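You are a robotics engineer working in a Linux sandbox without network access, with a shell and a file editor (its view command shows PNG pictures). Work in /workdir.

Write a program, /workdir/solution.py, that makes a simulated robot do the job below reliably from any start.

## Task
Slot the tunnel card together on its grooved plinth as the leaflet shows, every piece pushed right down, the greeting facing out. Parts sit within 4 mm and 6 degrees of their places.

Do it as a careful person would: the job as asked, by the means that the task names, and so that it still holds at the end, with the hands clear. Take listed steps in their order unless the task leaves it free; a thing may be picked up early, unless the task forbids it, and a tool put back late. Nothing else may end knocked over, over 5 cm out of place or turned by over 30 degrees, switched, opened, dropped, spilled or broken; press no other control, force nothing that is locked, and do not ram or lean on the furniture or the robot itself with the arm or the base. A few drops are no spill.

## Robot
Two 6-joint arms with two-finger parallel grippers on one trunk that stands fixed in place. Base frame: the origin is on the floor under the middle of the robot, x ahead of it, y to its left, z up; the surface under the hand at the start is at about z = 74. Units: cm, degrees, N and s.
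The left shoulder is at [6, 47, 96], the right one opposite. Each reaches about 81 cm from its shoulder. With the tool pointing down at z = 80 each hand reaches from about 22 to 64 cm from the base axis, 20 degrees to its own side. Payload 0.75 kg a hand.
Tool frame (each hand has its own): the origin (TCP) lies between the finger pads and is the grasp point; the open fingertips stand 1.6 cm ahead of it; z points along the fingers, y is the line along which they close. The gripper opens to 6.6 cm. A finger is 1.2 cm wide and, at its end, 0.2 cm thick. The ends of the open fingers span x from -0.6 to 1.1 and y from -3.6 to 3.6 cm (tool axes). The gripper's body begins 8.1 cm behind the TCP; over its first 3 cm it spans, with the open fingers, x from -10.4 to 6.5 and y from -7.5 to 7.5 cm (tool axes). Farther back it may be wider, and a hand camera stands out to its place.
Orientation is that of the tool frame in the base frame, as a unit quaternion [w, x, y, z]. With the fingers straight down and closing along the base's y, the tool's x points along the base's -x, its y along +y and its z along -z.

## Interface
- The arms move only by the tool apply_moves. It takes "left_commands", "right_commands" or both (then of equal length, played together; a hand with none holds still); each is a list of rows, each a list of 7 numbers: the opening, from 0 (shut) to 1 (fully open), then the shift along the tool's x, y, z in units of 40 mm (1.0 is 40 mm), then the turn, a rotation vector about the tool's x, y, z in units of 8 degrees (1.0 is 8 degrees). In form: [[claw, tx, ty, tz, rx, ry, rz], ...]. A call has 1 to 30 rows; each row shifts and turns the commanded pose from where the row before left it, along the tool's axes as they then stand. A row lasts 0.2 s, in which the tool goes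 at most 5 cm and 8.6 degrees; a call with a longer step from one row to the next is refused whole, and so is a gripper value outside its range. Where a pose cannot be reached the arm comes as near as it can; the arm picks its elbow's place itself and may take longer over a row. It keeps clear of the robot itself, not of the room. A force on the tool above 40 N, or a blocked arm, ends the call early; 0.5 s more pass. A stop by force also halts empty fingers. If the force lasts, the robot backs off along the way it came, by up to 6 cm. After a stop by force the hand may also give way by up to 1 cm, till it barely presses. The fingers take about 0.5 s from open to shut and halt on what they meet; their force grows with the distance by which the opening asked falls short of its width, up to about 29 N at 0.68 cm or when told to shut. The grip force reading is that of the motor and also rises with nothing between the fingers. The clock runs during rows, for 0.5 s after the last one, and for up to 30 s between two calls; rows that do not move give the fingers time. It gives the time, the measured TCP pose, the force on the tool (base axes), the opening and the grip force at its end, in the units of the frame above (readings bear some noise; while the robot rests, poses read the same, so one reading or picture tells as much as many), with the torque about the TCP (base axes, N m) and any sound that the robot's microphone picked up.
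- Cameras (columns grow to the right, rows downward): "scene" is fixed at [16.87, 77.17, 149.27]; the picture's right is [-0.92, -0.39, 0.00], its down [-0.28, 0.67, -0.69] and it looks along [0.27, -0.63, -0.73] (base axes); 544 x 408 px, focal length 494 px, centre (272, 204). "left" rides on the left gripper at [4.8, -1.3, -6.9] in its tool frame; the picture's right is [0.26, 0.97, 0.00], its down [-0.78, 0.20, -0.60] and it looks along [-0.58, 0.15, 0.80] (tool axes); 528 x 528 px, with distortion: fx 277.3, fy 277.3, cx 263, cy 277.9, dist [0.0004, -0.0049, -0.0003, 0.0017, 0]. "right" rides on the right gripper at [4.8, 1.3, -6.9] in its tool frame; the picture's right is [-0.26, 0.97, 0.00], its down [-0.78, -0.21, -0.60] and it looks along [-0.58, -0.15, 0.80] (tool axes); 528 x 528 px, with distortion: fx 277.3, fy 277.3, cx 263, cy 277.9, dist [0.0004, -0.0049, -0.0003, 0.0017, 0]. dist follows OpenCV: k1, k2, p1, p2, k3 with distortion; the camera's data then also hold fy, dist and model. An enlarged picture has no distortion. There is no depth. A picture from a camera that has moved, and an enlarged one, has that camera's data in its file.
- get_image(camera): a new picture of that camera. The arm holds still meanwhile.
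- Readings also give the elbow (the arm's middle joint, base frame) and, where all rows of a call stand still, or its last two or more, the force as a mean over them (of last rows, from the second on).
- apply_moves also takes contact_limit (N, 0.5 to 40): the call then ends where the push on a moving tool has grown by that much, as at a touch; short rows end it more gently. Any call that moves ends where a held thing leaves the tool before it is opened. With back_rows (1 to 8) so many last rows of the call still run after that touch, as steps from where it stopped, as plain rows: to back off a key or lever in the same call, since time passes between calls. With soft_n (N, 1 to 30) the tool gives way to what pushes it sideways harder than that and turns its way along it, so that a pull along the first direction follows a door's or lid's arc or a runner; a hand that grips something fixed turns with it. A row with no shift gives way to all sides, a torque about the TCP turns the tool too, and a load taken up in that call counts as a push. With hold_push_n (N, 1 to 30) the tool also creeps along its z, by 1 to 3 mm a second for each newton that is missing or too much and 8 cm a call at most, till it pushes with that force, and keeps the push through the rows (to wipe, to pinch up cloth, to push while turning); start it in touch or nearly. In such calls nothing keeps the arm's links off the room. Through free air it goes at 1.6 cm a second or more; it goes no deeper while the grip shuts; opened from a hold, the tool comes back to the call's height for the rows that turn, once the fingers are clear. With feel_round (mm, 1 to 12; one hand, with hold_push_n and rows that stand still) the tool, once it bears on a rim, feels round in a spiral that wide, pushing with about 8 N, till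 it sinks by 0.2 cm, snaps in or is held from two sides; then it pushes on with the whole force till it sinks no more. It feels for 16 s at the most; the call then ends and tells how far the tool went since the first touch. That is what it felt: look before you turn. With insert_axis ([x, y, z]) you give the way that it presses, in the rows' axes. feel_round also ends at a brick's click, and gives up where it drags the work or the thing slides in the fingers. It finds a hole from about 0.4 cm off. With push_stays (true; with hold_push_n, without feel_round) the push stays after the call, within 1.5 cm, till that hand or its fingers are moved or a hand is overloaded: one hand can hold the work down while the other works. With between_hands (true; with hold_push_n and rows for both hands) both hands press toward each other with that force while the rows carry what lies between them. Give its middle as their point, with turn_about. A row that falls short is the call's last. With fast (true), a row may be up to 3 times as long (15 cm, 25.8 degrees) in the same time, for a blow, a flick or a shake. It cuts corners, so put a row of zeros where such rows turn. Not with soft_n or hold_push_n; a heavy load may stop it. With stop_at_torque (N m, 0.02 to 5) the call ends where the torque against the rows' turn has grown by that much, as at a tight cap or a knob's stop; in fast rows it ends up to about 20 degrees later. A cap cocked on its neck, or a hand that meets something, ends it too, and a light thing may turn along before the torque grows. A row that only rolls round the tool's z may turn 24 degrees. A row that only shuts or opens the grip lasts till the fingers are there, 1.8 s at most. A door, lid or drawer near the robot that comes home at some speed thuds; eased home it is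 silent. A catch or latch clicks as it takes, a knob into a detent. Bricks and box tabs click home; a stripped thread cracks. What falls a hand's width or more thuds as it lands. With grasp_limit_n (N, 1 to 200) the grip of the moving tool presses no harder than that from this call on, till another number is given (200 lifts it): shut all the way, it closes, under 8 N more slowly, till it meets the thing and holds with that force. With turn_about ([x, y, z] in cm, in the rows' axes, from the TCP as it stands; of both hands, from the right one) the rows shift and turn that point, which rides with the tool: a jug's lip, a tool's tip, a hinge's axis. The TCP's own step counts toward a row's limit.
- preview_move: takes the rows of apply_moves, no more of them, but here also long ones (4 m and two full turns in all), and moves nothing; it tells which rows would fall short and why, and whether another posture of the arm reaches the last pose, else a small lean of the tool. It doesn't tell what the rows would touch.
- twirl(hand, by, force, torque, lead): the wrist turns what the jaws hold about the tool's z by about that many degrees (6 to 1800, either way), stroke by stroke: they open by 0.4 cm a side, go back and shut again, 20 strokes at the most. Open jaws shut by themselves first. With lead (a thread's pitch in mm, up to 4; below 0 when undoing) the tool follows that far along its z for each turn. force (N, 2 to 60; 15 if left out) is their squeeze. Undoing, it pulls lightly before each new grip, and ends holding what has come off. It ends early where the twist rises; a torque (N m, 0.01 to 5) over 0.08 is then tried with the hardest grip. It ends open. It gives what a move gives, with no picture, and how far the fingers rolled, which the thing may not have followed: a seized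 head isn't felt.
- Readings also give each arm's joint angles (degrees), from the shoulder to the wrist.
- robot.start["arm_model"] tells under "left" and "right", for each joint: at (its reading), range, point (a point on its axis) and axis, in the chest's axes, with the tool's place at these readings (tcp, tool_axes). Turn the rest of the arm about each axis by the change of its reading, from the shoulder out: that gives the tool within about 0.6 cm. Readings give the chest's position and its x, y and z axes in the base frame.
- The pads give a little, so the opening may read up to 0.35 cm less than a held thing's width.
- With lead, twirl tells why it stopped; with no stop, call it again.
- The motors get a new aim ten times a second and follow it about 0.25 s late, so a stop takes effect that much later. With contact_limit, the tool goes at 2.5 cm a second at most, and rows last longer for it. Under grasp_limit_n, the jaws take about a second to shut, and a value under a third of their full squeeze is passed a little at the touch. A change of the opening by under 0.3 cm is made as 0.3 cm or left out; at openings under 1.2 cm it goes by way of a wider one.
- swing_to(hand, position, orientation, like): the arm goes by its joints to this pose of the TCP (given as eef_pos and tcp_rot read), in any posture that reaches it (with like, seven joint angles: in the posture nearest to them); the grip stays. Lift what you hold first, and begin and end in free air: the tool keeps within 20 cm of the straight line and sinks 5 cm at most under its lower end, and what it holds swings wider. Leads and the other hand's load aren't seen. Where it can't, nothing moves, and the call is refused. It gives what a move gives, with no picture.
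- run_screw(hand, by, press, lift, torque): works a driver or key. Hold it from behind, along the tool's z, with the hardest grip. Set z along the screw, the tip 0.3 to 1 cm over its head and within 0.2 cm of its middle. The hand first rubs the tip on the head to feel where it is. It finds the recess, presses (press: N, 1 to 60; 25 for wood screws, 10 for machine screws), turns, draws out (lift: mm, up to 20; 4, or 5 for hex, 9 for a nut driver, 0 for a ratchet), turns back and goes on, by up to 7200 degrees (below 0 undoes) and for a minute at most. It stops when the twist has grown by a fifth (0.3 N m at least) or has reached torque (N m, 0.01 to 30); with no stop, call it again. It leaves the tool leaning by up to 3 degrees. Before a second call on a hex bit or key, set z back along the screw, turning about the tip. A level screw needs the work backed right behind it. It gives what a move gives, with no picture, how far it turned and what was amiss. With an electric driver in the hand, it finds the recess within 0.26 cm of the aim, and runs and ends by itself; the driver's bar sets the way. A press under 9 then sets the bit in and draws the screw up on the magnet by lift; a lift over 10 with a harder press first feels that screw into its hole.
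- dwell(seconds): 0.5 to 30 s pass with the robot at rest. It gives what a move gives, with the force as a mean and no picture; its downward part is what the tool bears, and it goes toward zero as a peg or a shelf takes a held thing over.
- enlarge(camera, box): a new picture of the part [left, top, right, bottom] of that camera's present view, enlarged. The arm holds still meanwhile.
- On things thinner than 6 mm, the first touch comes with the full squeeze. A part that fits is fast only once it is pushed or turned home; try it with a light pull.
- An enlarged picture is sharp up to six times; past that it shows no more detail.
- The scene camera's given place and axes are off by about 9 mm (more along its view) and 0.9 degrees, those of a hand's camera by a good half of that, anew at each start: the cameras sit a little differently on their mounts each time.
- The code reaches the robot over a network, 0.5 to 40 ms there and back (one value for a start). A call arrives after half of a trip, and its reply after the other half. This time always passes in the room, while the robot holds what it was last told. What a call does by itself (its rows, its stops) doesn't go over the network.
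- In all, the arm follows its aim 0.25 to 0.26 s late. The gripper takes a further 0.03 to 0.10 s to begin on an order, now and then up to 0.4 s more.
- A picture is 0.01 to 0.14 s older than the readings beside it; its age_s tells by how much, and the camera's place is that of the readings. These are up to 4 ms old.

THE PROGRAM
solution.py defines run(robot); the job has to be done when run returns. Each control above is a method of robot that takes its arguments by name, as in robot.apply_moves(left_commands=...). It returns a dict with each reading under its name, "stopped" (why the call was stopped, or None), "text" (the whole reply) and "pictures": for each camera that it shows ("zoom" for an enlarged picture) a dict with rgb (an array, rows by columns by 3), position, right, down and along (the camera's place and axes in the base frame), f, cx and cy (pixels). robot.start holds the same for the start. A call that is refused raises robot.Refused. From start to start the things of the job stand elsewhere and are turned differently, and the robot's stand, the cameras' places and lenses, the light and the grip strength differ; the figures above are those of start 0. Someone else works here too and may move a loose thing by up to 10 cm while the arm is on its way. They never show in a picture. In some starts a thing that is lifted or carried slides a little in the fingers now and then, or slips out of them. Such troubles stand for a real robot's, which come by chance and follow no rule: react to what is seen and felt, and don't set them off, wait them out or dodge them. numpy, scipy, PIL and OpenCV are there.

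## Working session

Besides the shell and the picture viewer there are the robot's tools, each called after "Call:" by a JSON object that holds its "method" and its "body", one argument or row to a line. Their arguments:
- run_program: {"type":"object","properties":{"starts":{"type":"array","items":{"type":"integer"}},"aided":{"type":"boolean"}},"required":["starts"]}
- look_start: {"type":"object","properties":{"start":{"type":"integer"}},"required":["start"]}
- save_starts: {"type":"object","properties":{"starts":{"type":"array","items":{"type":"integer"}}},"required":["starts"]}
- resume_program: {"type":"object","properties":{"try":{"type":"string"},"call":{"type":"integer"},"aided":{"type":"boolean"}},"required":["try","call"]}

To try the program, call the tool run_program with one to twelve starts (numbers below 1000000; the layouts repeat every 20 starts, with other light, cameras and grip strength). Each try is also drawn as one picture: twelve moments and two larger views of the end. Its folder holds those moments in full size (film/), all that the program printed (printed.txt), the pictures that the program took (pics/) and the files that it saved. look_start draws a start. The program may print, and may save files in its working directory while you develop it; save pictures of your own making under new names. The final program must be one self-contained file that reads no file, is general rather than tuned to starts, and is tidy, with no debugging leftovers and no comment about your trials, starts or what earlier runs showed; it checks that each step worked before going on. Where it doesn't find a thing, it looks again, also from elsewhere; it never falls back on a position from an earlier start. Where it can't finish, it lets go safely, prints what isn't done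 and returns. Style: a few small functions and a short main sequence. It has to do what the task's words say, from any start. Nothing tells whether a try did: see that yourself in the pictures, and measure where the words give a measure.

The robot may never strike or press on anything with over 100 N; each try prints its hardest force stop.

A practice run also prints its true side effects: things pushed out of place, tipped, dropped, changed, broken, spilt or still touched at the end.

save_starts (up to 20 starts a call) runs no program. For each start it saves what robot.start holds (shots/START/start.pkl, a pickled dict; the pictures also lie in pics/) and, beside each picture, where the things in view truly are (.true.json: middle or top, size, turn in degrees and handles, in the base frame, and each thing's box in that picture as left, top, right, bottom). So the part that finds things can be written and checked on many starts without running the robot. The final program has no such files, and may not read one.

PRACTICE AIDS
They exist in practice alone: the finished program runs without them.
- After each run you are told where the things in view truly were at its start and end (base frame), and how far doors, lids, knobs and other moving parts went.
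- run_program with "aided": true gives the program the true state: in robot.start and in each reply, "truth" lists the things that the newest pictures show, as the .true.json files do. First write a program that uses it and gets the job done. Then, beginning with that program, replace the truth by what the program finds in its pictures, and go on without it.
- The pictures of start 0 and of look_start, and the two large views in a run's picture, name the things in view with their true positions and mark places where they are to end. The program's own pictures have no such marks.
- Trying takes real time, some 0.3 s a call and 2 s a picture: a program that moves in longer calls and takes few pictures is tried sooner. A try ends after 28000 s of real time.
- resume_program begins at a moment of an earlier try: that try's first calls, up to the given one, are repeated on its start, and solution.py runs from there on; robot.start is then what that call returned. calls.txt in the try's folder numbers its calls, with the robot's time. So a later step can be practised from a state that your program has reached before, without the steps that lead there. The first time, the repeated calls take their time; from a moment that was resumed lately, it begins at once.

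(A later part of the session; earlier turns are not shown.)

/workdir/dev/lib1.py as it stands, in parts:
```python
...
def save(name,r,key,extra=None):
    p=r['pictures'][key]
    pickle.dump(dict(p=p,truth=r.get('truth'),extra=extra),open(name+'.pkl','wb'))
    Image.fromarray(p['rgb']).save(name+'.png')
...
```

```bash
cd /workdir && cat src/a_base.py src/b_arm.py src/e_pieces.py
```

```text
"""Slots the tunnel card together on its plinth, in the leaflet's order.

Units are cm and degrees; poses are 4 x 4 matrices.
"""
import functools
import itertools
from dataclasses import dataclass

import cv2
import numpy as np
from numpy.linalg import inv, norm
from scipy.linalg import eigh
from scipy.optimize import least_squares, linear_sum_assignment
from scipy.spatial import ConvexHull
from scipy.spatial.transform import Rotation


class Trouble(Exception):
    """A step that could not be done."""


# ---------------------------------------------------------------- poses

def pose(axes, place=(0, 0, 0)):
    out = np.eye(4)
    out[:3, :3], out[:3, 3] = axes, place
    return out


def shift(x=0.0, y=0.0, z=0.0):
    return pose(np.eye(3), (x, y, z))


def turn(axis, degrees):
    i, j = {"x": (1, 2), "y": (2, 0), "z": (0, 1)}[axis]
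    c, s = np.cos(np.radians(degrees)), np.sin(np.radians(degrees))
    out = np.eye(4)
    out[i, i], out[i, j], out[j, i], out[j, j] = c, -s, s, c
    return out


def twist(v):
    """The pose of a shift v[:3] and a rotation vector v[3:]."""
    return pose(Rotation.from_rotvec(v[3:6], degrees=True).as_matrix(), v[:3])


def untwist(T):
    return np.r_[T[:3, 3], Rotation.from_matrix(T[:3, :3]).as_rotvec(degrees=True)]


def apply(T, points):
    return np.asarray(points, float) @ T[:3, :3].T + T[:3, 3]


def heading(T):
    return np.degrees(np.arctan2(T[1, 0], T[0, 0]))


def level(T, height):
    """T laid flat at a height."""
    return shift(T[0, 3], T[1, 3], height) @ turn("z", heading(T))


def wrap(degrees):
    return (degrees + 180) % 360 - 180


def between(start, end, step, swing=7.0):
    """Poses along the straight way from start to end, without the start."""
    way = untwist(inv(start) @ end)
    count = max(1, int(np.ceil(max(norm(way[:3]) / step, norm(way[3:]) / swing))))
    return [start @ twist(way * k / count) for k in range(1, count + 1)]


class Body:
    """A convex body: its corners and the planes that bound it."""

    def __init__(self, corners, planes=None):
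        self.corners = np.array(corners, float)
        if planes is None:
            planes = np.unique(ConvexHull(self.corners).equations.round(6), axis=0)
        self.planes = planes

    def at(self, T):
        return Body(apply(T, self.corners), self.planes @ inv(T))

    def distance(self, points):
        return (points @ self.planes[:, :3].T + self.planes[:, 3]).max(1).min(initial=99.0)

    def hides(self, eye, points):
        slope = (points - eye) @ self.planes[:, :3].T + 1e-12
        cut = -(self.planes[:, :3] @ eye + self.planes[:, 3]) / slope
        return np.where(slope < 0, cut, 0).max(1) < np.where(slope > 0, cut, 1).min(1).clip(max=1)

    def cloud(self):
        """Points spread through the body."""
        a, b = self.corners[np.array(np.triu_indices(len(self.corners)))]
        long = norm(a - b, axis=1) > 12
        return np.vstack([(a + b) / 2, *((k * a + (8 - k) * b)[long] / 8 for k in (1, 2, 3, 5, 6, 7))])


def block(low, high):
    return Body([(x, y, z) for x in (low[0], high[0]) for y in (low[1], high[1]) for z in (low[2], high[2])])


# ---------------------------------------------------------------- the arms

ELBOW, FOREARM, HAND = np.array([5.95, 0, 30.0]), 30.0, 19.98
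JOINT_LOW = np.array([-170, -40, 25, -150, 12, -168])
JOINT_HIGH = np.array([170, 67, 172, 150, 121, 168])
CAMERA_TWIST = {"left": (4.763, -1.269, -6.9, -31.16, -23.98, 72.4),
                "right": (4.763, 1.269, -6.9, -25.69, -33.35, 100.77)}
FRICTION = np.array([0.18, 1.0, 0.4, 0.25, 0.27, 0.18])
FULL_OPENING, TIP = 6.6, 1.6
DOWN = turn("y", 180)

FINGER = Body([(x, y, z) for z, half, ys in ((TIP, 0.65, (0, 0.2)), (-3.7, 2.3, (0.2, 2.5)),
                                             (-5.4, 2.9, (0.3, 2.8)), (-7.3, 2.3, (0.3, 2.8)))
               for x in (-half, half) for y in ys])
RAIL = Body([(x, y, z) for x, z in ((-1.8, -7.3), (1.8, -7.3), (2.1, -9.9), (-3, -9.9)) for y in (-7.5, 7.5)])
HOUSING = Body([(x, y, z) for x, z in ((-2.5, -8.6), (-10.4, -9.5), (-11.3, -11.8), (-7.2, -13.7), (-2.5, -13.2))
                for y in (-2.3, 2.3)])
CAMERA_CASE = block((2.0, -1.2, -9.4), (6.4, 1.2, -7.0))
WRIST = block((-3.7, -3.5, -23.0), (3.0, 3.5, -9.9))
STAND_FRONT, STAND_TOP = 18.2, 84.2
STAND = block((-20, -50, 60), (STAND_FRONT, 50, STAND_TOP))
STAND_EDGE = np.linspace((STAND_FRONT, -50, STAND_TOP), (STAND_FRONT, 50, STAND_TOP), 80)
LINK = block((-3.5, -3.5, -3.0), (3.5, 3.5, FOREARM))


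class Arm:
    """One arm. Its poses are true ones: the readings put right by self.errors, which holds
    the twist of its stand, the offsets of its six joints and the twist of its camera."""

    def __init__(self, robot, side):
        self.robot, self.side, self.sign = robot, side, 1 if side == "right" else -1
        model = robot.start["arm_model"][side]
        self.shoulder = np.add(model["point"][1], np.round(robot.start["chest position"], 1))
        self.lens = robot.start["pictures"][side]
        self.mount = twist(np.array(CAMERA_TWIST[side]))
        self.errors = np.zeros(18)
        self.take(robot.start)
        self.aim = self.command = self.joints
        self.opening, self.sag, self.sense = self.width, np.zeros(6), np.zeros(6)
        self.load = self.hold = None

    def elbow(self, q):
        return shift(*self.shoulder) @ turn("z", self.sign * q[0]) @ turn("y", q[1]) @ shift(*ELBOW) @ turn("y", q[2])

    def forward(self, q):
        wrist = turn("z", self.sign * q[3]) @ turn("y", q[4]) @ turn("z", self.sign * q[5])
        return self.elbow(q) @ shift(z=FOREARM) @ wrist @ shift(z=HAND)

    def inverse(self, T):
        w = apply(T, (0, 0, -HAND)) - self.shoulder
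        upper, crank = norm(ELBOW), np.degrees(np.arctan2(ELBOW[0], ELBOW[2]))
        bend = np.arccos(np.clip((w @ w - upper ** 2 - FOREARM ** 2) / (2 * upper * FOREARM), -1, 1))
        swing = np.degrees(np.arctan2(w[1], w[0]))
        lean = np.degrees(np.arctan2(norm(w[:2]), w[2])
                          - np.arctan2(FOREARM * np.sin(bend), upper + FOREARM * np.cos(bend)))
        W = (turn("z", swing) @ turn("y", lean + np.degrees(bend))).T @ T
        roll, pitch, spin = np.degrees([np.arctan2(W[1, 2], W[0, 2]), np.arccos(np.clip(W[2, 2], -1, 1)),
                                        np.arctan2(W[2, 1], -W[2, 0])])
        return np.array([self.sign * swing, lean - crank, np.degrees(bend) + crank,
                         self.sign * roll, pitch, self.sign * spin])

    def tool_at(self, q, errors=None):
        errors = self.errors if errors is None else errors
        return twist(errors[:6]) @ self.forward(q + errors[6:12])

    def camera_at(self, q, errors=None):
        errors = self.errors if errors is None else errors
        return self.tool_at(q, errors) @ self.mount @ twist(errors[12:])

    def joints_for(self, T):
        return self.inverse(inv(twist(self.errors[:6])) @ T) - self.errors[6:12]

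    def slack(self, q):
        """How many degrees these joints are from the nearest limit."""
        return min((q - JOINT_LOW).min(), (JOINT_HIGH - q).min())

    @property
    def tool(self):
        return self.tool_at(self.joints)

    @property
    def carried(self):
        """The pose of the piece in the fingers."""
        return self.tool @ self.hold

    @property
    def gripping(self):
        return self.opening == 0 and self.width > 0.05

    @staticmethod
    def fingers(T, opening):
        return [FINGER.at(T @ np.diag([1, side, 1, 1]) @ shift(y=max(opening, 0) / 2)) for side in (1, -1)]

    def hand(self, T, opening):
        return [*self.fingers(T, opening), RAIL.at(T), HOUSING.at(T), WRIST.at(T),
                CAMERA_CASE.at(T @ shift(y=1.4 * self.sign))]

    def bodies(self, q, opening, laden=True):
        T = self.tool_at(q)
        load = [self.load.kind.body.at(T @ self.hold)] if self.load and laden else []
        return [*self.hand(T, opening), LINK.at(self.elbow(q)), *load]

    def take(self, reply):
        """Keeps a reply's readings."""
        w, x, y, z = reply[self.side + "_tcp_rot"]
        self.joints = self.inverse(pose(Rotation.from_quat((x, y, z, w)).as_matrix(), reply[self.side + "_eef_pos"]))
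        self.width = reply[self.side + "_width"]
        self.force = np.array(reply[self.side + "_wrist_force"])
        self.reply = reply

    def play(self, aims, rest=0, opening=None):
        """Runs through joint aims, one a row, with a lead for the joints' sag and friction.
        Then it rests for some rows, in which the fingers go to the opening; the last of them takes
        the lead for friction off, under which the joints would creep on."""
        rows, last = [], self.forward(self.command)
        for index, aim in enumerate(aims + aims[-1:] * rest):
            if index >= len(aims) and opening is not None:
                self.opening = opening
            self.sense = np.clip(self.sense + (aim - self.aim) / 0.06, -1, 1)
            if rest and index == len(aims) + rest - 1:
                self.sense = np.zeros(6)
            self.aim, self.command = aim, aim + self.sag + FRICTION * self.sense
            for T in between(last, self.forward(self.command), 4.8, 8.4):
                way, last = untwist(inv(last) @ T), T
                rows.append([min(1.0, self.opening / FULL_OPENING), *(way[:3] / 4).tolist(), *(way[3:] / 8).tolist()])
        for first in range(0, len(rows), 30):
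            reply = self.robot.apply_moves(**{self.side + "_commands": rows[first:first + 30]})
            self.take(reply)
            if reply["stopped"] or f"{self.side} hand out" in reply["text"]:
                self.anchor()
                raise Trouble(f"the {self.side} arm was held up: {reply['stopped'] or 'out of reach'}")

    def anchor(self):
        """Commands the arm to stay where it is."""
        self.aim, self.command, self.sense = self.joints, self.joints + self.sag, np.zeros(6)
        T = self.forward(self.command)
        try:
            self.take(self.robot.swing_to(hand=self.side, position=T[:3, 3].tolist(),
                                          orientation=np.roll(Rotation.from_matrix(T[:3, :3]).as_quat(), 1).tolist(),
                                          like=self.reply[self.side + "_joint angles"]))
        except self.robot.Refused:
            self.aim, self.command = self.joints - self.sag, self.joints

    def learn_sag(self, share=0.4):
        self.sag = self.sag + share * np.clip(self.aim - self.joints, -1, 1)

    def move(self, *poses, step=1.5, rest=0):
        self.play(self.line(*poses, step=step), rest)

    def settle(self, T, onward, point=(0, 0, TIP), tolerance=0.1):
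        """Brings a point of the tool to where T has it, ready to go on toward the pose onward."""
        q = self.joints_for(T)
        run_up = np.sign(self.joints_for(onward) - q) * (0.3, 0.3, 0.35, 0.5, 0.5, 0.5)
        for _ in range(5):
            self.play([q - run_up * k for k in (1, 1, 0.67, 0.33, 0)])
            if norm(apply(self.tool, point) - apply(T, point)) < tolerance:
                break
            self.learn_sag(0.7)

    def line(self, *poses, step):
        """Joint aims through poses on straight lines, by step cm a row."""
        aims, last = [], self.tool_at(self.aim)
        for goal in poses:
            aims += [self.joints_for(T) for T in between(last, goal, step)]
            last = goal
        if min(map(self.slack, aims)) < -4:
            raise Trouble(f"the {self.side} arm does not reach {last[:3, 3].round(1)}")
        return aims

    def grip(self, opening):
        self.opening = opening
        self.play([self.aim], rest=1)

    def look(self, points=None, margin=1.0):
        """An enlarged picture that holds these points, as far as the camera sees them."""
        size, f = self.lens["rgb"].shape[0], self.lens["f"]
        box = [0, 0, size, size]
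        if points is not None:
            seen = apply(inv(self.camera_at(self.joints)), points)
            depth = np.maximum(seen[:, 2:], 2.0)
            pixels = np.clip(f * seen[:, :2] / depth + (self.lens["cx"], self.lens["cy"]), 0, size)
            half = int(np.clip(np.ptp(pixels, axis=0).max() / 2 + margin * f / np.median(depth), size / 12, size / 2))
            middle = np.clip((pixels.min(0) + pixels.max(0)) / 2, half, size - half).astype(int)
            box = np.r_[middle - half, middle + half].tolist()
        picture = self.robot.enlarge(camera=self.side, box=box)["pictures"]["zoom"]
        axes = Rotation.from_matrix(np.c_[picture["right"], picture["down"], picture["along"]]).as_matrix()
        self.joints = self.inverse(pose(axes, picture["position"]) @ inv(self.mount))
        return View(picture, self.camera_at(self.joints), self.joints, [STAND, *self.fingers(self.tool, self.width)])


# ---------------------------------------------------------------- the pieces and their holders

HALF_CARD, HOLDER_HEIGHT, GROOVE_DEPTH = 0.1, 1.1, 1.2
NOTCH_X, NOTCH_DEPTH, SLOT_DEPTH = 5.14, 0.8, 1.1
UPRIGHT, TOE_ANGLE = turn("x", 90), 12.0


def mirrored(right_half):
    return [*right_half, *((-x, y) for x, y in reversed(right_half))]


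class Kind(Slab):
    """A cut of card. Origin in the middle of its lower edge, x to the right, y up, z to the front.
    face: where its colour is read; grips: fingertip places and the hand's tilts there, best first;
    lean: how far it leans forward while it feels for its groove; 0 if it has no groove."""

    def __init__(self, right_half, spacing, face, grips, lean=0):
        super().__init__(mirrored(right_half), -HALF_CARD, HALF_CARD, spacing)
        self.toe, self.foot = (max(x for x, y in right_half if y <= top) for top in (0, 0.3))
        self.height = max(y for _, y in right_half)
        slot = edge(*((x, -GROOVE_HALF, HOLDER_HEIGHT) for x in (-self.foot, self.foot)), spacing)
        self.holder = Slab(rounded(self.foot + 0.72, 0.92, 0.3), 0, HOLDER_HEIGHT, spacing,
                           [slot], [self.body.at(UPRIGHT)])
        self.face = np.array([(x, y, HALF_CARD) for x, y in mirrored(list(itertools.product(*face)))])
        self.grips, self.lean = grips, lean


def comb():
    slot = [(0.14, SLOT_DEPTH), (0.14, 0.45), (0.5, 0)]
    whole = [(-x, y) for x, y in slot[::-1]] + slot
    return slot + [(middle + x, y) for middle in (2, 4) for x, y in whole] + [(5, 0), (5, 3.4)]


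KINDS = {
    "panel": Kind([(6.3, 0), (6.5, 0.3), (6.5, 11.2), (5.49, 11.2), (5.29, 10.8), (5.29, 10.4), (4.99, 10.4),
                   (4.99, 10.8), (4.79, 11.2)], 0.35, face=((5.2, 5.5, 5.8), np.arange(4, 9.5, 0.3)),
                  grips=[(4.0, 8.7, 45), *((4.8, 9.5, tilt) for tilt in (45, 55, 35, 65, 25)), (5.1, 9.8, 55)], lean=7),
    "strip": Kind(comb(), 0.25, face=(np.arange(0.2, 4.8, 0.4), (2.2, 2.6)),
                  grips=[(x, 2.3, tilt) for x in (-0.6, 1.4) for tilt in (20, 10, 30, 40)] + [(3.6, 2.2, 50)]),
    "butterfly": Kind([(0.6, 0), (0.8, 0.3), (0.8, 3.62), (1.0, 3.68), (1.25, 3.9), (1.35, 4.2), (1.3, 4.42),
                       (1.5, 4.47), (1.65, 4.65), (1.85, 5.0), (2.15, 5.27), (2.45, 5.45), (2.58, 5.68), (2.5, 5.9),
                       (2.25, 6.0), (1.6, 5.98), (1.0, 5.8), (0.55, 5.52), (0.15, 5.2), (0.1, 5.4)], 0.15,
                      face=(np.arange(0.05, 1.2, 0.12), np.arange(4, 5.2, 0.12)),
                      grips=[(0.9, 4.8, tilt) for tilt in (45, 55, 35, 62)] + [(1.25, 5.05, 40), (1.25, 5.05, 32)],
                      lean=3),
    "plaque": Kind([(3.4, 0), (3.6, 0.3), (3.6, 3.6)], 0.2, face=(np.arange(0.2, 3.4, 0.4), (2.2, 2.8)),
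                   grips=[(x, 2.65, tilt) for tilt in (0, 5, 15) for x in (-1, 1)] + [(2.6, 2.4, 45), (2.6, 2.4, 58)],
                   lean=3),
}

# In the leaflet's order: name, cut, colour as log ratios of red and blue to green, groove.
PIECES = {
    "yellow back panel": ("panel", (0.12, -0.48), 0),
    "purple frame": ("panel", (0.38, 0.64), 1),
    "green frame": ("panel", (-0.13, -0.32), 2),
    "pink frame": ("panel", (0.32, 0.1), 3),
    "white frame": ("panel", (0.03, -0.06), 4),
    "left strip": ("strip", (0.15, 0.17), None),
    "right strip": ("strip", (0.15, 0.17), None),
    "orange butterfly": ("butterfly", (0.23, -0.27), 5),
    "blue butterfly": ("butterfly", (-0.04, 0.05), 6),
    "greeting plaque": ("plaque", (0.08, -0.16), 7),
}

# The holders of the project board, from its middle: x to the right, y to the back.
BOARD_HALF = np.array([40.0, 14.0])
HOLDERS = [("panel", -31.8, 10), ("panel", -31.8, 0.5), ("panel", -31.8, -9), ("panel", 31.8, 10),
           ("panel", 31.8, 0.5), ("strip", -16.8, 5), ("strip", -16.8, -4.5), ("plaque", 16.8, 3),
           ("butterfly", 17, -9), ("butterfly", 29, -9)]


class Piece:
    """A piece. berth: its holder's pose on the board; seat: its pose on the plinth;
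    holder, pose: where the holder and the piece were last seen.
    Its state goes from waiting (in the holder) by held and standing (at its seat, unchecked) to seated."""

    def __init__(self, name, berth):
        cut, _, self.groove = PIECES[name]
        self.name, self.kind, self.berth = name, KINDS[cut], berth
        self.holder, self.pose, self.state = None, None, "waiting"
        if self.groove is None:
            height = KINDS["panel"].height - GROOVE_DEPTH - NOTCH_DEPTH - SLOT_DEPTH
            place = shift(-NOTCH_X if name.startswith("left") else NOTCH_X, Plinth.grooves[2][1], height)
            self.seats = [place @ turn("z", angle) @ UPRIGHT for angle in (90, -90)]
            self.depth = NOTCH_DEPTH + SLOT_DEPTH
        else:
            self.seats = [shift(*Plinth.grooves[self.groove][:2], -GROOVE_DEPTH) @ UPRIGHT]
            self.depth = GROOVE_DEPTH
        self.seat = self.seats[0]

    def tipped(self, side, height, share=1.0):
        """The piece's pose in its seat's frame, with the toe on one side at a height over the groove's mouth.
        It is tipped onto that toe by a share of the full angle; it also leans forward, which goes first."""
        toe, angles = shift(x=side * self.kind.toe), (share ** 4 * self.kind.lean, -share * side * TOE_ANGLE)
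        return shift(y=self.depth + height) @ toe @ turn("x", angles[0]) @ turn("z", angles[1]) @ inv(toe)
```

```bash
cd /workdir && ls runs/110_start179/pics/*.png | sed 's/.*\///' | tail -60 | tr '\n' ' '; echo; grep -c enlarge runs/110_start179/calls.txt; ls runs/110_start179/pics/*zoom.png | wc -l; ls runs/110_start179 runs/110_start179/film; cat dev/build.sh; cat dev/mkres.sh; ls dev
```

```text
429_zoom.png 430_zoom.png 449_zoom.png 450_zoom.png 455_zoom.png 458_zoom.png 474_zoom.png 479_zoom.png 480_zoom.png 483_zoom.png 484_zoom.png 494_zoom.png 495_zoom.png 500_zoom.png 505_zoom.png 515_zoom.png 520_zoom.png 521_zoom.png 524_zoom.png 525_zoom.png 540_zoom.png 541_zoom.png 545_zoom.png 548_zoom.png 567_zoom.png 571_zoom.png 572_zoom.png 575_zoom.png 576_zoom.png 588_zoom.png 589_zoom.png 592_zoom.png 593_zoom.png 603_zoom.png 604_zoom.png 607_zoom.png 608_zoom.png 629_zoom.png 630_zoom.png 634_zoom.png 640_zoom.png 642_zoom.png 645_zoom.png 649_zoom.png 662_zoom.png 664_zoom.png 667_zoom.png 670_zoom.png 686_zoom.png 688_zoom.png 691_zoom.png 694_zoom.png 708_zoom.png 710_zoom.png 713_zoom.png 716_zoom.png 719_zoom.png 721_zoom.png 724_zoom.png 727_zoom.png 
153
153
runs/110_start179:
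calls.txt
film
film.png
pics
printed.txt
solution.py

runs/110_start179/film:
00_0s.png
01_51s.png
02_94s.png
03_164s.png
04_243s.png
05_356s.png
06_516s.png
07_711s.png
08_924s.png
09_1141s.png
10_1334s.png
11_1495s.png
#!/bin/bash
cd /workdir; if [ -n "$1" ]; then cat src/*.py dev/devlib.py dev/$1.py > solution.py; else cat src/*.py > solution.py; fi; python3 -m py_compile solution.py && wc -l solution.py
#!/bin/bash
# usage: mkres.sh TRY CK [N pieces] [extra file] -> builds solution.py that resumes from that checkpoint
cd /workdir; cat dev/full.py > dev/res.py; [ -n "$4" ] && cat dev/$4.py >> dev/res.py; cat >> dev/res.py <<F
def run(robot):
    cell=restore(robot,'/workdir/runs/$1/ck_$2.pkl'); PROXY[:]=[cell.robot]
    def job():
        try:
            for piece in [p for p in cell.pieces if p.state!='seated'][:${3:-1}]: persist(cell,seat,piece)
        except Trouble as t: print('Not done',t)
        persist(cell,withdraw)
    logged(job,robot)
F
dev/build.sh res; python3 -c "
import pickle; print('call',pickle.load(open('/workdir/runs/$1/ck_$2.pkl','rb'))['n'])"
before_wrap.py
build.sh
cal0.pkl
cal13.pkl
cal3.pkl
devlib.py
e1.py
e2.py
e3.py
e4.py
e5.py
ed.py
errors.npy
errs.py
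fake.py
final_1300.py
final_1530.py
final_1630.py
final_1815.py
final_1900.py
full.py
holders.pkl
hs.py
inject.py
lib0.py
lib1.py
m1.py
m2.py
m3.py
m4.py
mkany.sh
mkres.sh
mont.py
off.py
peek.py
pl.pkl
r150.py
r150b.py
r150base.py
r150c.py
res.py
sh.py
slides.py
st.py
t1.py
t10.py
t11.py
t12.py
t13.py
t14.py
t15.py
t16.py
t17.py
t18.py
t19.py
t2.py
t20.py
t21.py
t22.py
t23.py
t24.py
t25.py
t26.py
t27.py
t28.py
t29.py
t3.py
t30.py
t4.py
t5.py
t6.py
t7.py
t8.py
t9.py
tr.sh
v136.png
v143.png
v143b.png
v168.png
v168b.png
var.py
vis0.py
vis1.py
x1.py
x10.py
x11.py
x12.py
x13.py
x14.py
x15.py
x16.py
x17.py
x2.py
x3.py
x4.py
x5.py
x6.py
x7.py
x8.py
x9.py
y1.py
y2.py
y3.py
```

```bash
cd /workdir && python3 -c "
from PIL import Image, ImageDraw
ids=[567,571,572,575,576,588,589,603,604,629,630,634]
W=400
m=Image.new('RGB',(W*4,W*3))
for i,k in enumerate(ids):
    im=Image.open(f'runs/110_start179/pics/{k}_zoom.png').convert('RGB').resize((W,W))
    ImageDraw.Draw(im).text((5,5),str(k),fill=(255,0,0))
    m.paste(im,(i%4*W,i//4*W))
m.save('dev/v179.png')
"
```

```text
(no output)
```

View /workdir/dev/v179.png

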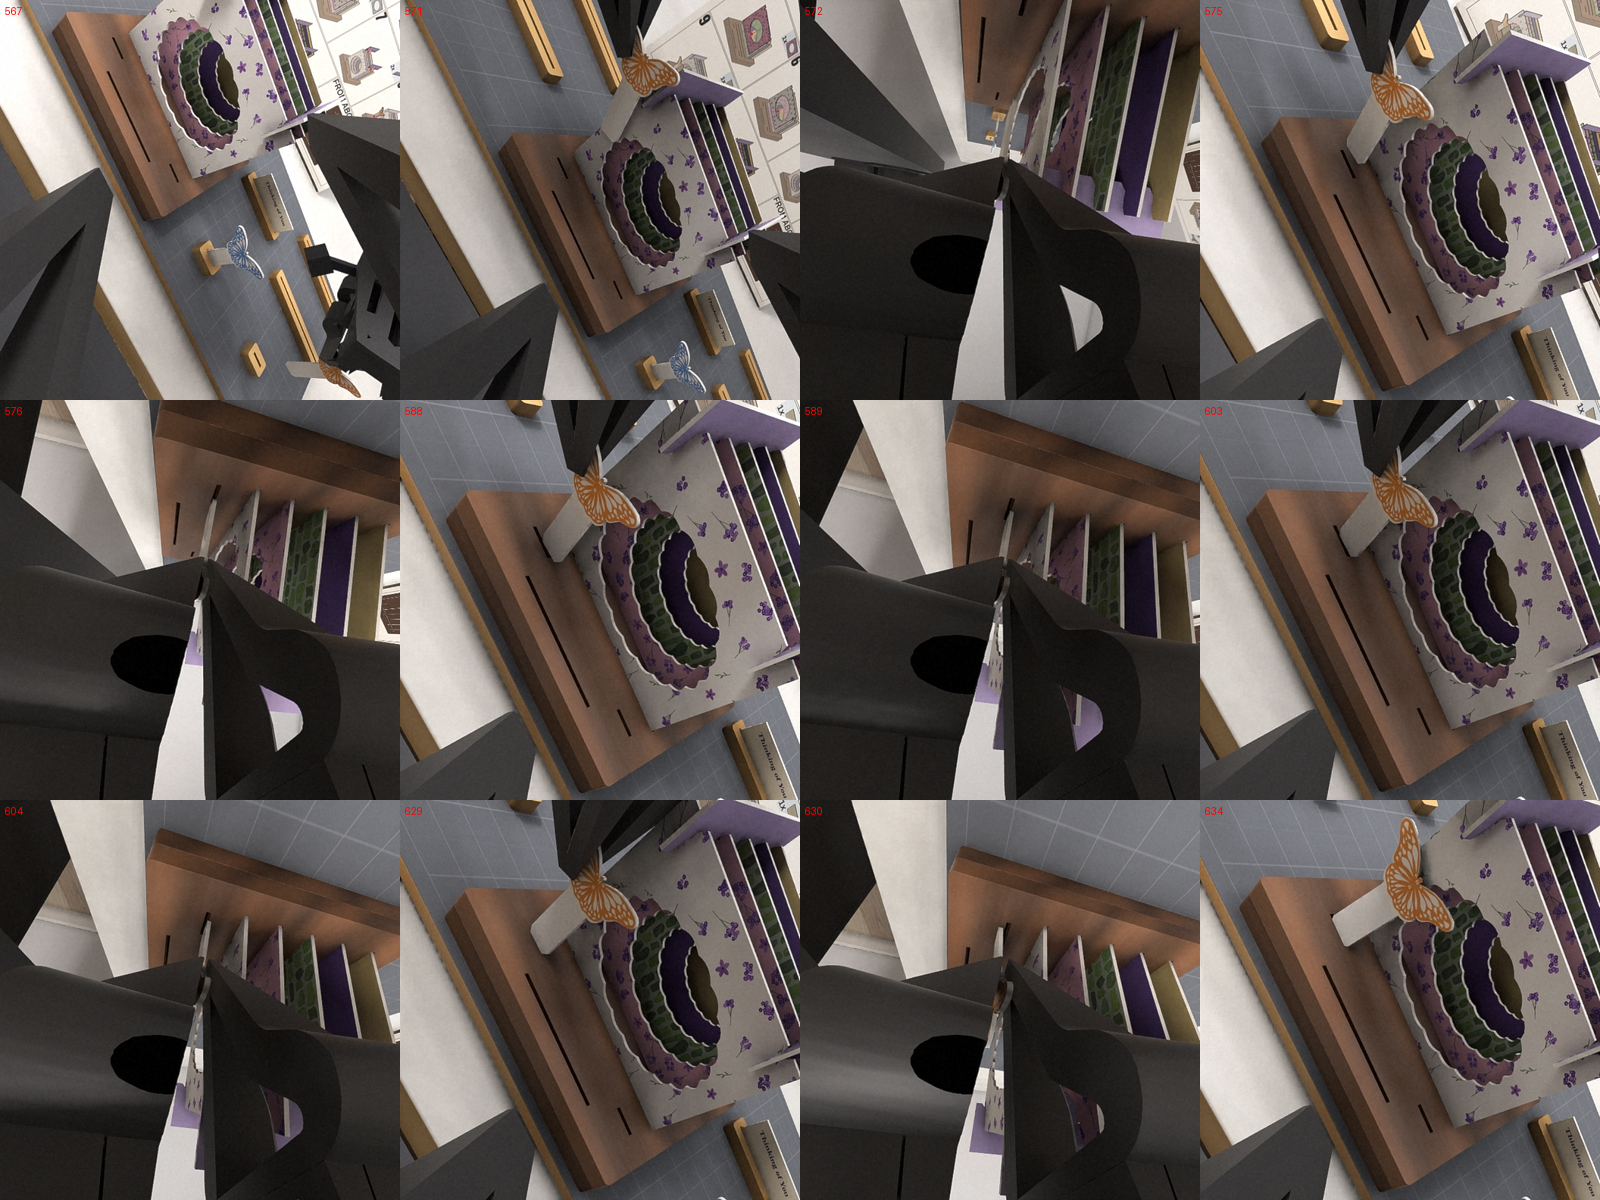

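```bash
cd /workdir && cat dev/devlib.py dev/full.py dev/peek.py; cat dev/mkany.sh
```

```text
# ---- dev only
import os, pickle, time, sys
from PIL import Image
np.set_printoptions(precision=2, suppress=True, linewidth=170)
class Proxy:
    def __init__(s, robot, n=0): s._r=robot; s.n=n; s.start=robot.start; s.Refused=robot.Refused; s.truth=robot.start.get('truth')
    def __getattr__(s, name):
        f=getattr(s._r,name)
        def call(**kw):
            r=f(**kw); s.n+=1
            if r.get('truth'): s.truth=r['truth']
            return r
        return call
def freeze(o):
    if isinstance(o,(list,tuple)): return type(o)(freeze(x) for x in o)
    if isinstance(o,dict): return {k:freeze(v) for k,v in o.items()}
    if isinstance(o,Proxy): return None
    if isinstance(o,Arm): return ('@arm',o.side)
    if type(o).__name__ in ('View','Body','Piece','Fit'): return ('@obj',type(o).__name__,freeze({k:v for k,v in o.__dict__.items() if k not in('kind',)}))
    return o
def thaw(o,cell=None):
    if isinstance(o,tuple) and len(o) and isinstance(o[0],str):
        if o[0]=='@arm': return cell.arms[o[1]=='right']
        if o[0]=='@obj':
            c=globals()[o[1]]; x=c.__new__(c); x.__dict__.update(thaw(o[2],cell))
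            if o[1]=='Piece': x.kind=KINDS[PIECES[x.name][0]]
            return x
    if isinstance(o,(list,tuple)): return type(o)(thaw(x,cell) for x in o)
    if isinstance(o,dict): return {k:thaw(v,cell) for k,v in o.items()}
    return o
def checkpoint(cell,name):
    d=dict(n=cell.robot.n,cell=freeze({k:v for k,v in cell.__dict__.items() if k!='arms'}),arms=[freeze(a.__dict__) for a in cell.arms])
    pickle.dump(d,open(f'ck_{name}.pkl','wb')); print('CHECKPOINT',name,cell.robot.n)
def restore(robot,path):
    d=pickle.load(open(path,'rb')); cell=Cell.__new__(Cell); cell.arms=[Arm.__new__(Arm),Arm.__new__(Arm)]
    for a,x in zip(cell.arms,d['arms']): a.__dict__.update(thaw(x,cell))
    cell.__dict__.update(thaw(d['cell'],cell))
    cell.robot=Proxy(robot,d['n']) if robot else None
    cell.__dict__.setdefault('last_moved',cell.arms[0])
    for a in cell.arms: a.robot=cell.robot
    return cell
def keep(name,view):
    pickle.dump(freeze(view),open(name+'.pkl','wb')); Image.fromarray(view.rgb.astype('uint8')).save(name+'.png')
def load(path): return thaw(pickle.load(open(path,'rb')))
def draw(view,items,name,blockers=(),k=2):
    im=cv2.resize(view.rgb.astype('uint8'),None,fx=k,fy=k,interpolation=cv2.INTER_CUBIC)
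    for shape,T in items:
        e=shape.edges(apply(inv(T),view.camera[:3,3])); P=apply(T,e[:,:3]); ok=view.sees(P,blockers)
        for p in (view.pixels(P)[ok]+.5)*k-.5: cv2.circle(im,tuple(int(round(c*16)) for c in p),14,(0,255,0),-1,cv2.LINE_AA,4)
    Image.fromarray(im).save(name)
def true(cell,name,k=0):
    return [t for t in cell.robot.truth if name in t['name']][k]
import traceback
_run=run; _seat=seat; _look=Arm.look; CELL=[]; SEEN={}
def tpose(t):
    return shift(*t['centre'])@turn('z',t['yaw'])
def report(cell):
    tr=cell.robot.truth
    if not tr: return ''
    P=[t for t in tr if 'plinth' in t['name']]
    if not P: return 'no plinth'
    P=shift(z=1.2)@tpose(P[0]); out=[]
    for p in cell.pieces:
        c=[t for t in tr if t['name'].split()[0]==p.name.split()[0] or ('strip' in p.name and 'strip' in t['name'])]
        if not c: out.append(p.name[:3]+'?'); continue
        want=apply(p.seat,(0,p.kind.height/2,0)); e,t=min(((apply(inv(P),t['centre'])-want,t) for t in c),key=lambda x:norm(x[0]))
        yaw=wrap(t['yaw']-heading(P@p.seat)); yaw=wrap(2*yaw)/2 if 'strip' in p.name else yaw
        out.append(f"{p.name[:3]} {norm(e):.2f}"+(f"{e}" if 0.2<norm(e)<3 else '')+(f" t{t['tilt']}" if t['tilt']>1 else '')+(f" y{yaw:.0f}" if abs(yaw)>2.5 else ''))
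    return ' '.join(out)
def seat(cell,piece):
    CELL[:]=[cell]; k=SEEN[piece.name]=SEEN.get(piece.name,0)+1; checkpoint(cell,piece.name[:5].strip()+('' if k==1 else str(k))); _seat(cell,piece)
def look(s,*a):
    v=_look(s,*a); v.rgb=np.asarray(v.rgb,'uint8'); pickle.dump(freeze(v),open(f'v{s.robot.n}.pkl','wb'))
    if s.robot.truth: open('truth.txt','a').write(f"{s.robot.n} "+'; '.join(f"{t['name'][:6]} {t['centre']} {t['yaw']} {t['tilt']}" for t in s.robot.truth if 'yaw' in t and 'tilt' in t and 'centre' in t)+'\n')
    return v
Arm.look=look
def after(name,f):
    g=globals()[name]
    def w(*a,**k):
        r=g(*a,**k); f(r,sys._getframe(1),*a,**k); return r
    globals()[name]=w
def _f(r,fr,views,shape,guess,spread,blockers=()):
    who=fr.f_code.co_name
    if who=='<listcomp>': who=fr.f_back.f_code.co_name
    if who=='nearest_fit': print(f'{r.share:.2f}',end=' ')
    elif who=='locate_piece': print('L',round(r.share,2),untwist(inv(guess)@r.pose))
    elif who=='confirm_plinth': print('P' if fr.f_back.f_back.f_code.co_name!='check_plinth' and fr.f_back.f_code.co_name!='check_plinth' else 'CHK',round(r.share,2),round(r.least,2),untwist(inv(guess)@r.pose)[[0,1,5]],end=' ')
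after('fit',_f)
after('nearest_fit',lambda r,fr,v,s,guess,*a:print('d',untwist(inv(guess)@r.pose),end=' '))
after('measure',lambda r,fr,cell,arm,*a:print('at',untwist(r),cell.robot.n))
after('inspect',lambda r,fr,cell,w,p:print('INSPECT',feet(p,inv(cell.plinth@p.seat)@p.pose).ravel(),p.state,cell.robot.n))
after('slot_in',lambda r,fr,*a:print('CATCH',r))
after('calibrate',lambda r,fr,cell:print('cal',cell.robot.n,*(a.errors for a in cell.arms),sep='\n'))
after('match_board',lambda r,fr,*a:print('board',untwist(r[0])[[0,1,5]],round(r[1],2)))
after('push_plinth',lambda r,fr,cell:print('push',untwist(inv(cell.board)@cell.plinth)[[0,1,5]],cell.robot.n))
after('close_on',lambda r,fr,cell,g,p,T:print('closed',untwist(inv(T@g.tool)@g.arm.tool)[:3],g.arm.width,cell.robot.n))
def _d(g):
    t=apply(g.tool,(0,0,TIP)); return f"{g.arm.side[0]}{t[0]:+.1f}/{np.degrees(np.arctan2(-g.tool[0,2],-g.tool[1,2])):+.0f}{'c' if g.tool[0,0]>0 else 'h'}"
after('plan',lambda r,fr,cell,p:print('\n==',p.name,p.state,*map(_d,r[0]),round(r[0][-1].cost,2),r[0][-1].side,r[0][-1].short,cell.robot.n))
after('show',lambda r,fr,cell,a:print('shown',cell.robot.n))
_move=Arm.move
def move(s,*a,**k):
    _move(s,*a,**k); fr=sys._getframe(1); who=fr.f_code.co_name; L=fr.f_locals
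    if who in('slot_in','sweep','rub') and not(who=='slot_in' and 0): print(('|' if who=='slot_in' else ' ')+','.join('%.0f'%c for c in 100*L['toe'].place),end='')
    if who=='set_down': open('downs.txt','a').write(f"{s.load.name[:3]} {L['self'].place} {s.robot.n}\n")
    if who=='sweep': open('downs.txt','a').write(f"{100*s.width:.0f} ")
    if who=='lower': print((inv(L['seat'])@s.carried)[:3,3],end='')
    if who=='lock_frames': print('c',(inv(L['cell'].plinth@L['piece'].seat)@s.carried)[:3,3],end='')
Arm.move=move
_Trouble_init=Trouble.__init__
def _ti(s,*a):
    _Trouble_init(s,*a); print('\nRAISED',' < '.join(f.name for f in traceback.extract_stack()[-2:-9:-1]),PROXY[0].n if PROXY else '')
Trouble.__init__=_ti; PROXY=[]
def logged(job,robot):
    out=sys.stdout; log=open('log.txt','w'); sys.stdout=log
    try: job()
    except SystemExit: pass
    except Exception as e:
        traceback.print_exc(file=log); print('Not done: CRASH',repr(e))
    finally:
        sys.stdout=out; log.close(); t=open('log.txt').read().split('\n')
        print('\n'.join([l[l.find('Setback'):][9:150] for l in t if 'Setback' in l]+[l[l.find('Not done'):] for l in t if 'Not done' in l]))
        if CELL and robot.start.get('truth') is not None:
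            CELL[0].robot.get_image(camera='scene'); r=report(CELL[0]); print(r); open('log.txt','a').write('REPORT '+r+'\n')
def run(robot):
    PROXY[:]=[Proxy(robot)]; logged(lambda:_run(PROXY[0]),robot)
_travel=Cell.travel
def travel(s,arm,goal,opening):
    _travel(s,arm,goal,opening); open('sag.txt','a').write(' '.join('%.3f'%x for x in (arm.sign,bool(arm.load),*arm.aim,*(arm.command-arm.joints)))+'\n')
Cell.travel=travel
_settle=Arm.settle
def settle(s,T,*a,**k):
    who=sys._getframe(1).f_code.co_name; n=s.robot.n; e=apply(inv(T)@s.tool,(0,0,TIP))-(0,0,TIP); _settle(s,T,*a,**k)
    if who=='close_on': print('settle',e,s.robot.n-n,apply(inv(T)@s.tool,(0,0,TIP))-(0,0,TIP))
Arm.settle=settle
def run(robot):
    t=robot.start['time']
    for k,lim in enumerate((12,200,None,20,200,None,6,200)):
        r=robot.apply_moves(left_commands=[[0 if lim else 1.6/6.6,0,0,0,0,0,0]],**({'grasp_limit_n':lim} if lim else {}))
        print('shut',lim,r['stopped'],r['left_width'],r['left_finger_force'],r['left_wrist_force'],round(r['time']-t,1)); t=r['time']
#!/bin/bash
# usage: mkany.sh [N pieces] [extra file] -> solution.py that resumes from whichever checkpoint matches the robot's state
cd /workdir; cat dev/full.py > dev/res.py; [ -n "$2" ] && cat dev/$2.py >> dev/res.py; cat >> dev/res.py <<G
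def run(robot):
    import glob
    def miss(f):
        d=pickle.load(open(f,'rb')); r=max((a['reply'] for a in d['arms']),key=lambda r:r['time'])
        return sum(norm(np.subtract(r[s+'_eef_pos'],robot.start[s+'_eef_pos'])) for s in ('left','right'))+abs(r['time']-robot.start['time'])/50
    f=min((f for f in glob.glob('/workdir/runs/*/ck_*.pkl') if int(f.split('/')[3][:3])>=39),key=miss); print(f[14:],round(miss(f),2))
    cell=restore(robot,f); PROXY[:]=[cell.robot]
    def job():
        try:
            for piece in [p for p in cell.pieces if p.state!='seated'][:${1:-1}]: persist(cell,seat,piece)
        except Trouble as t: print('Not done',t)
        persist(cell,withdraw)
    logged(job,robot)
G
dev/build.sh res
```

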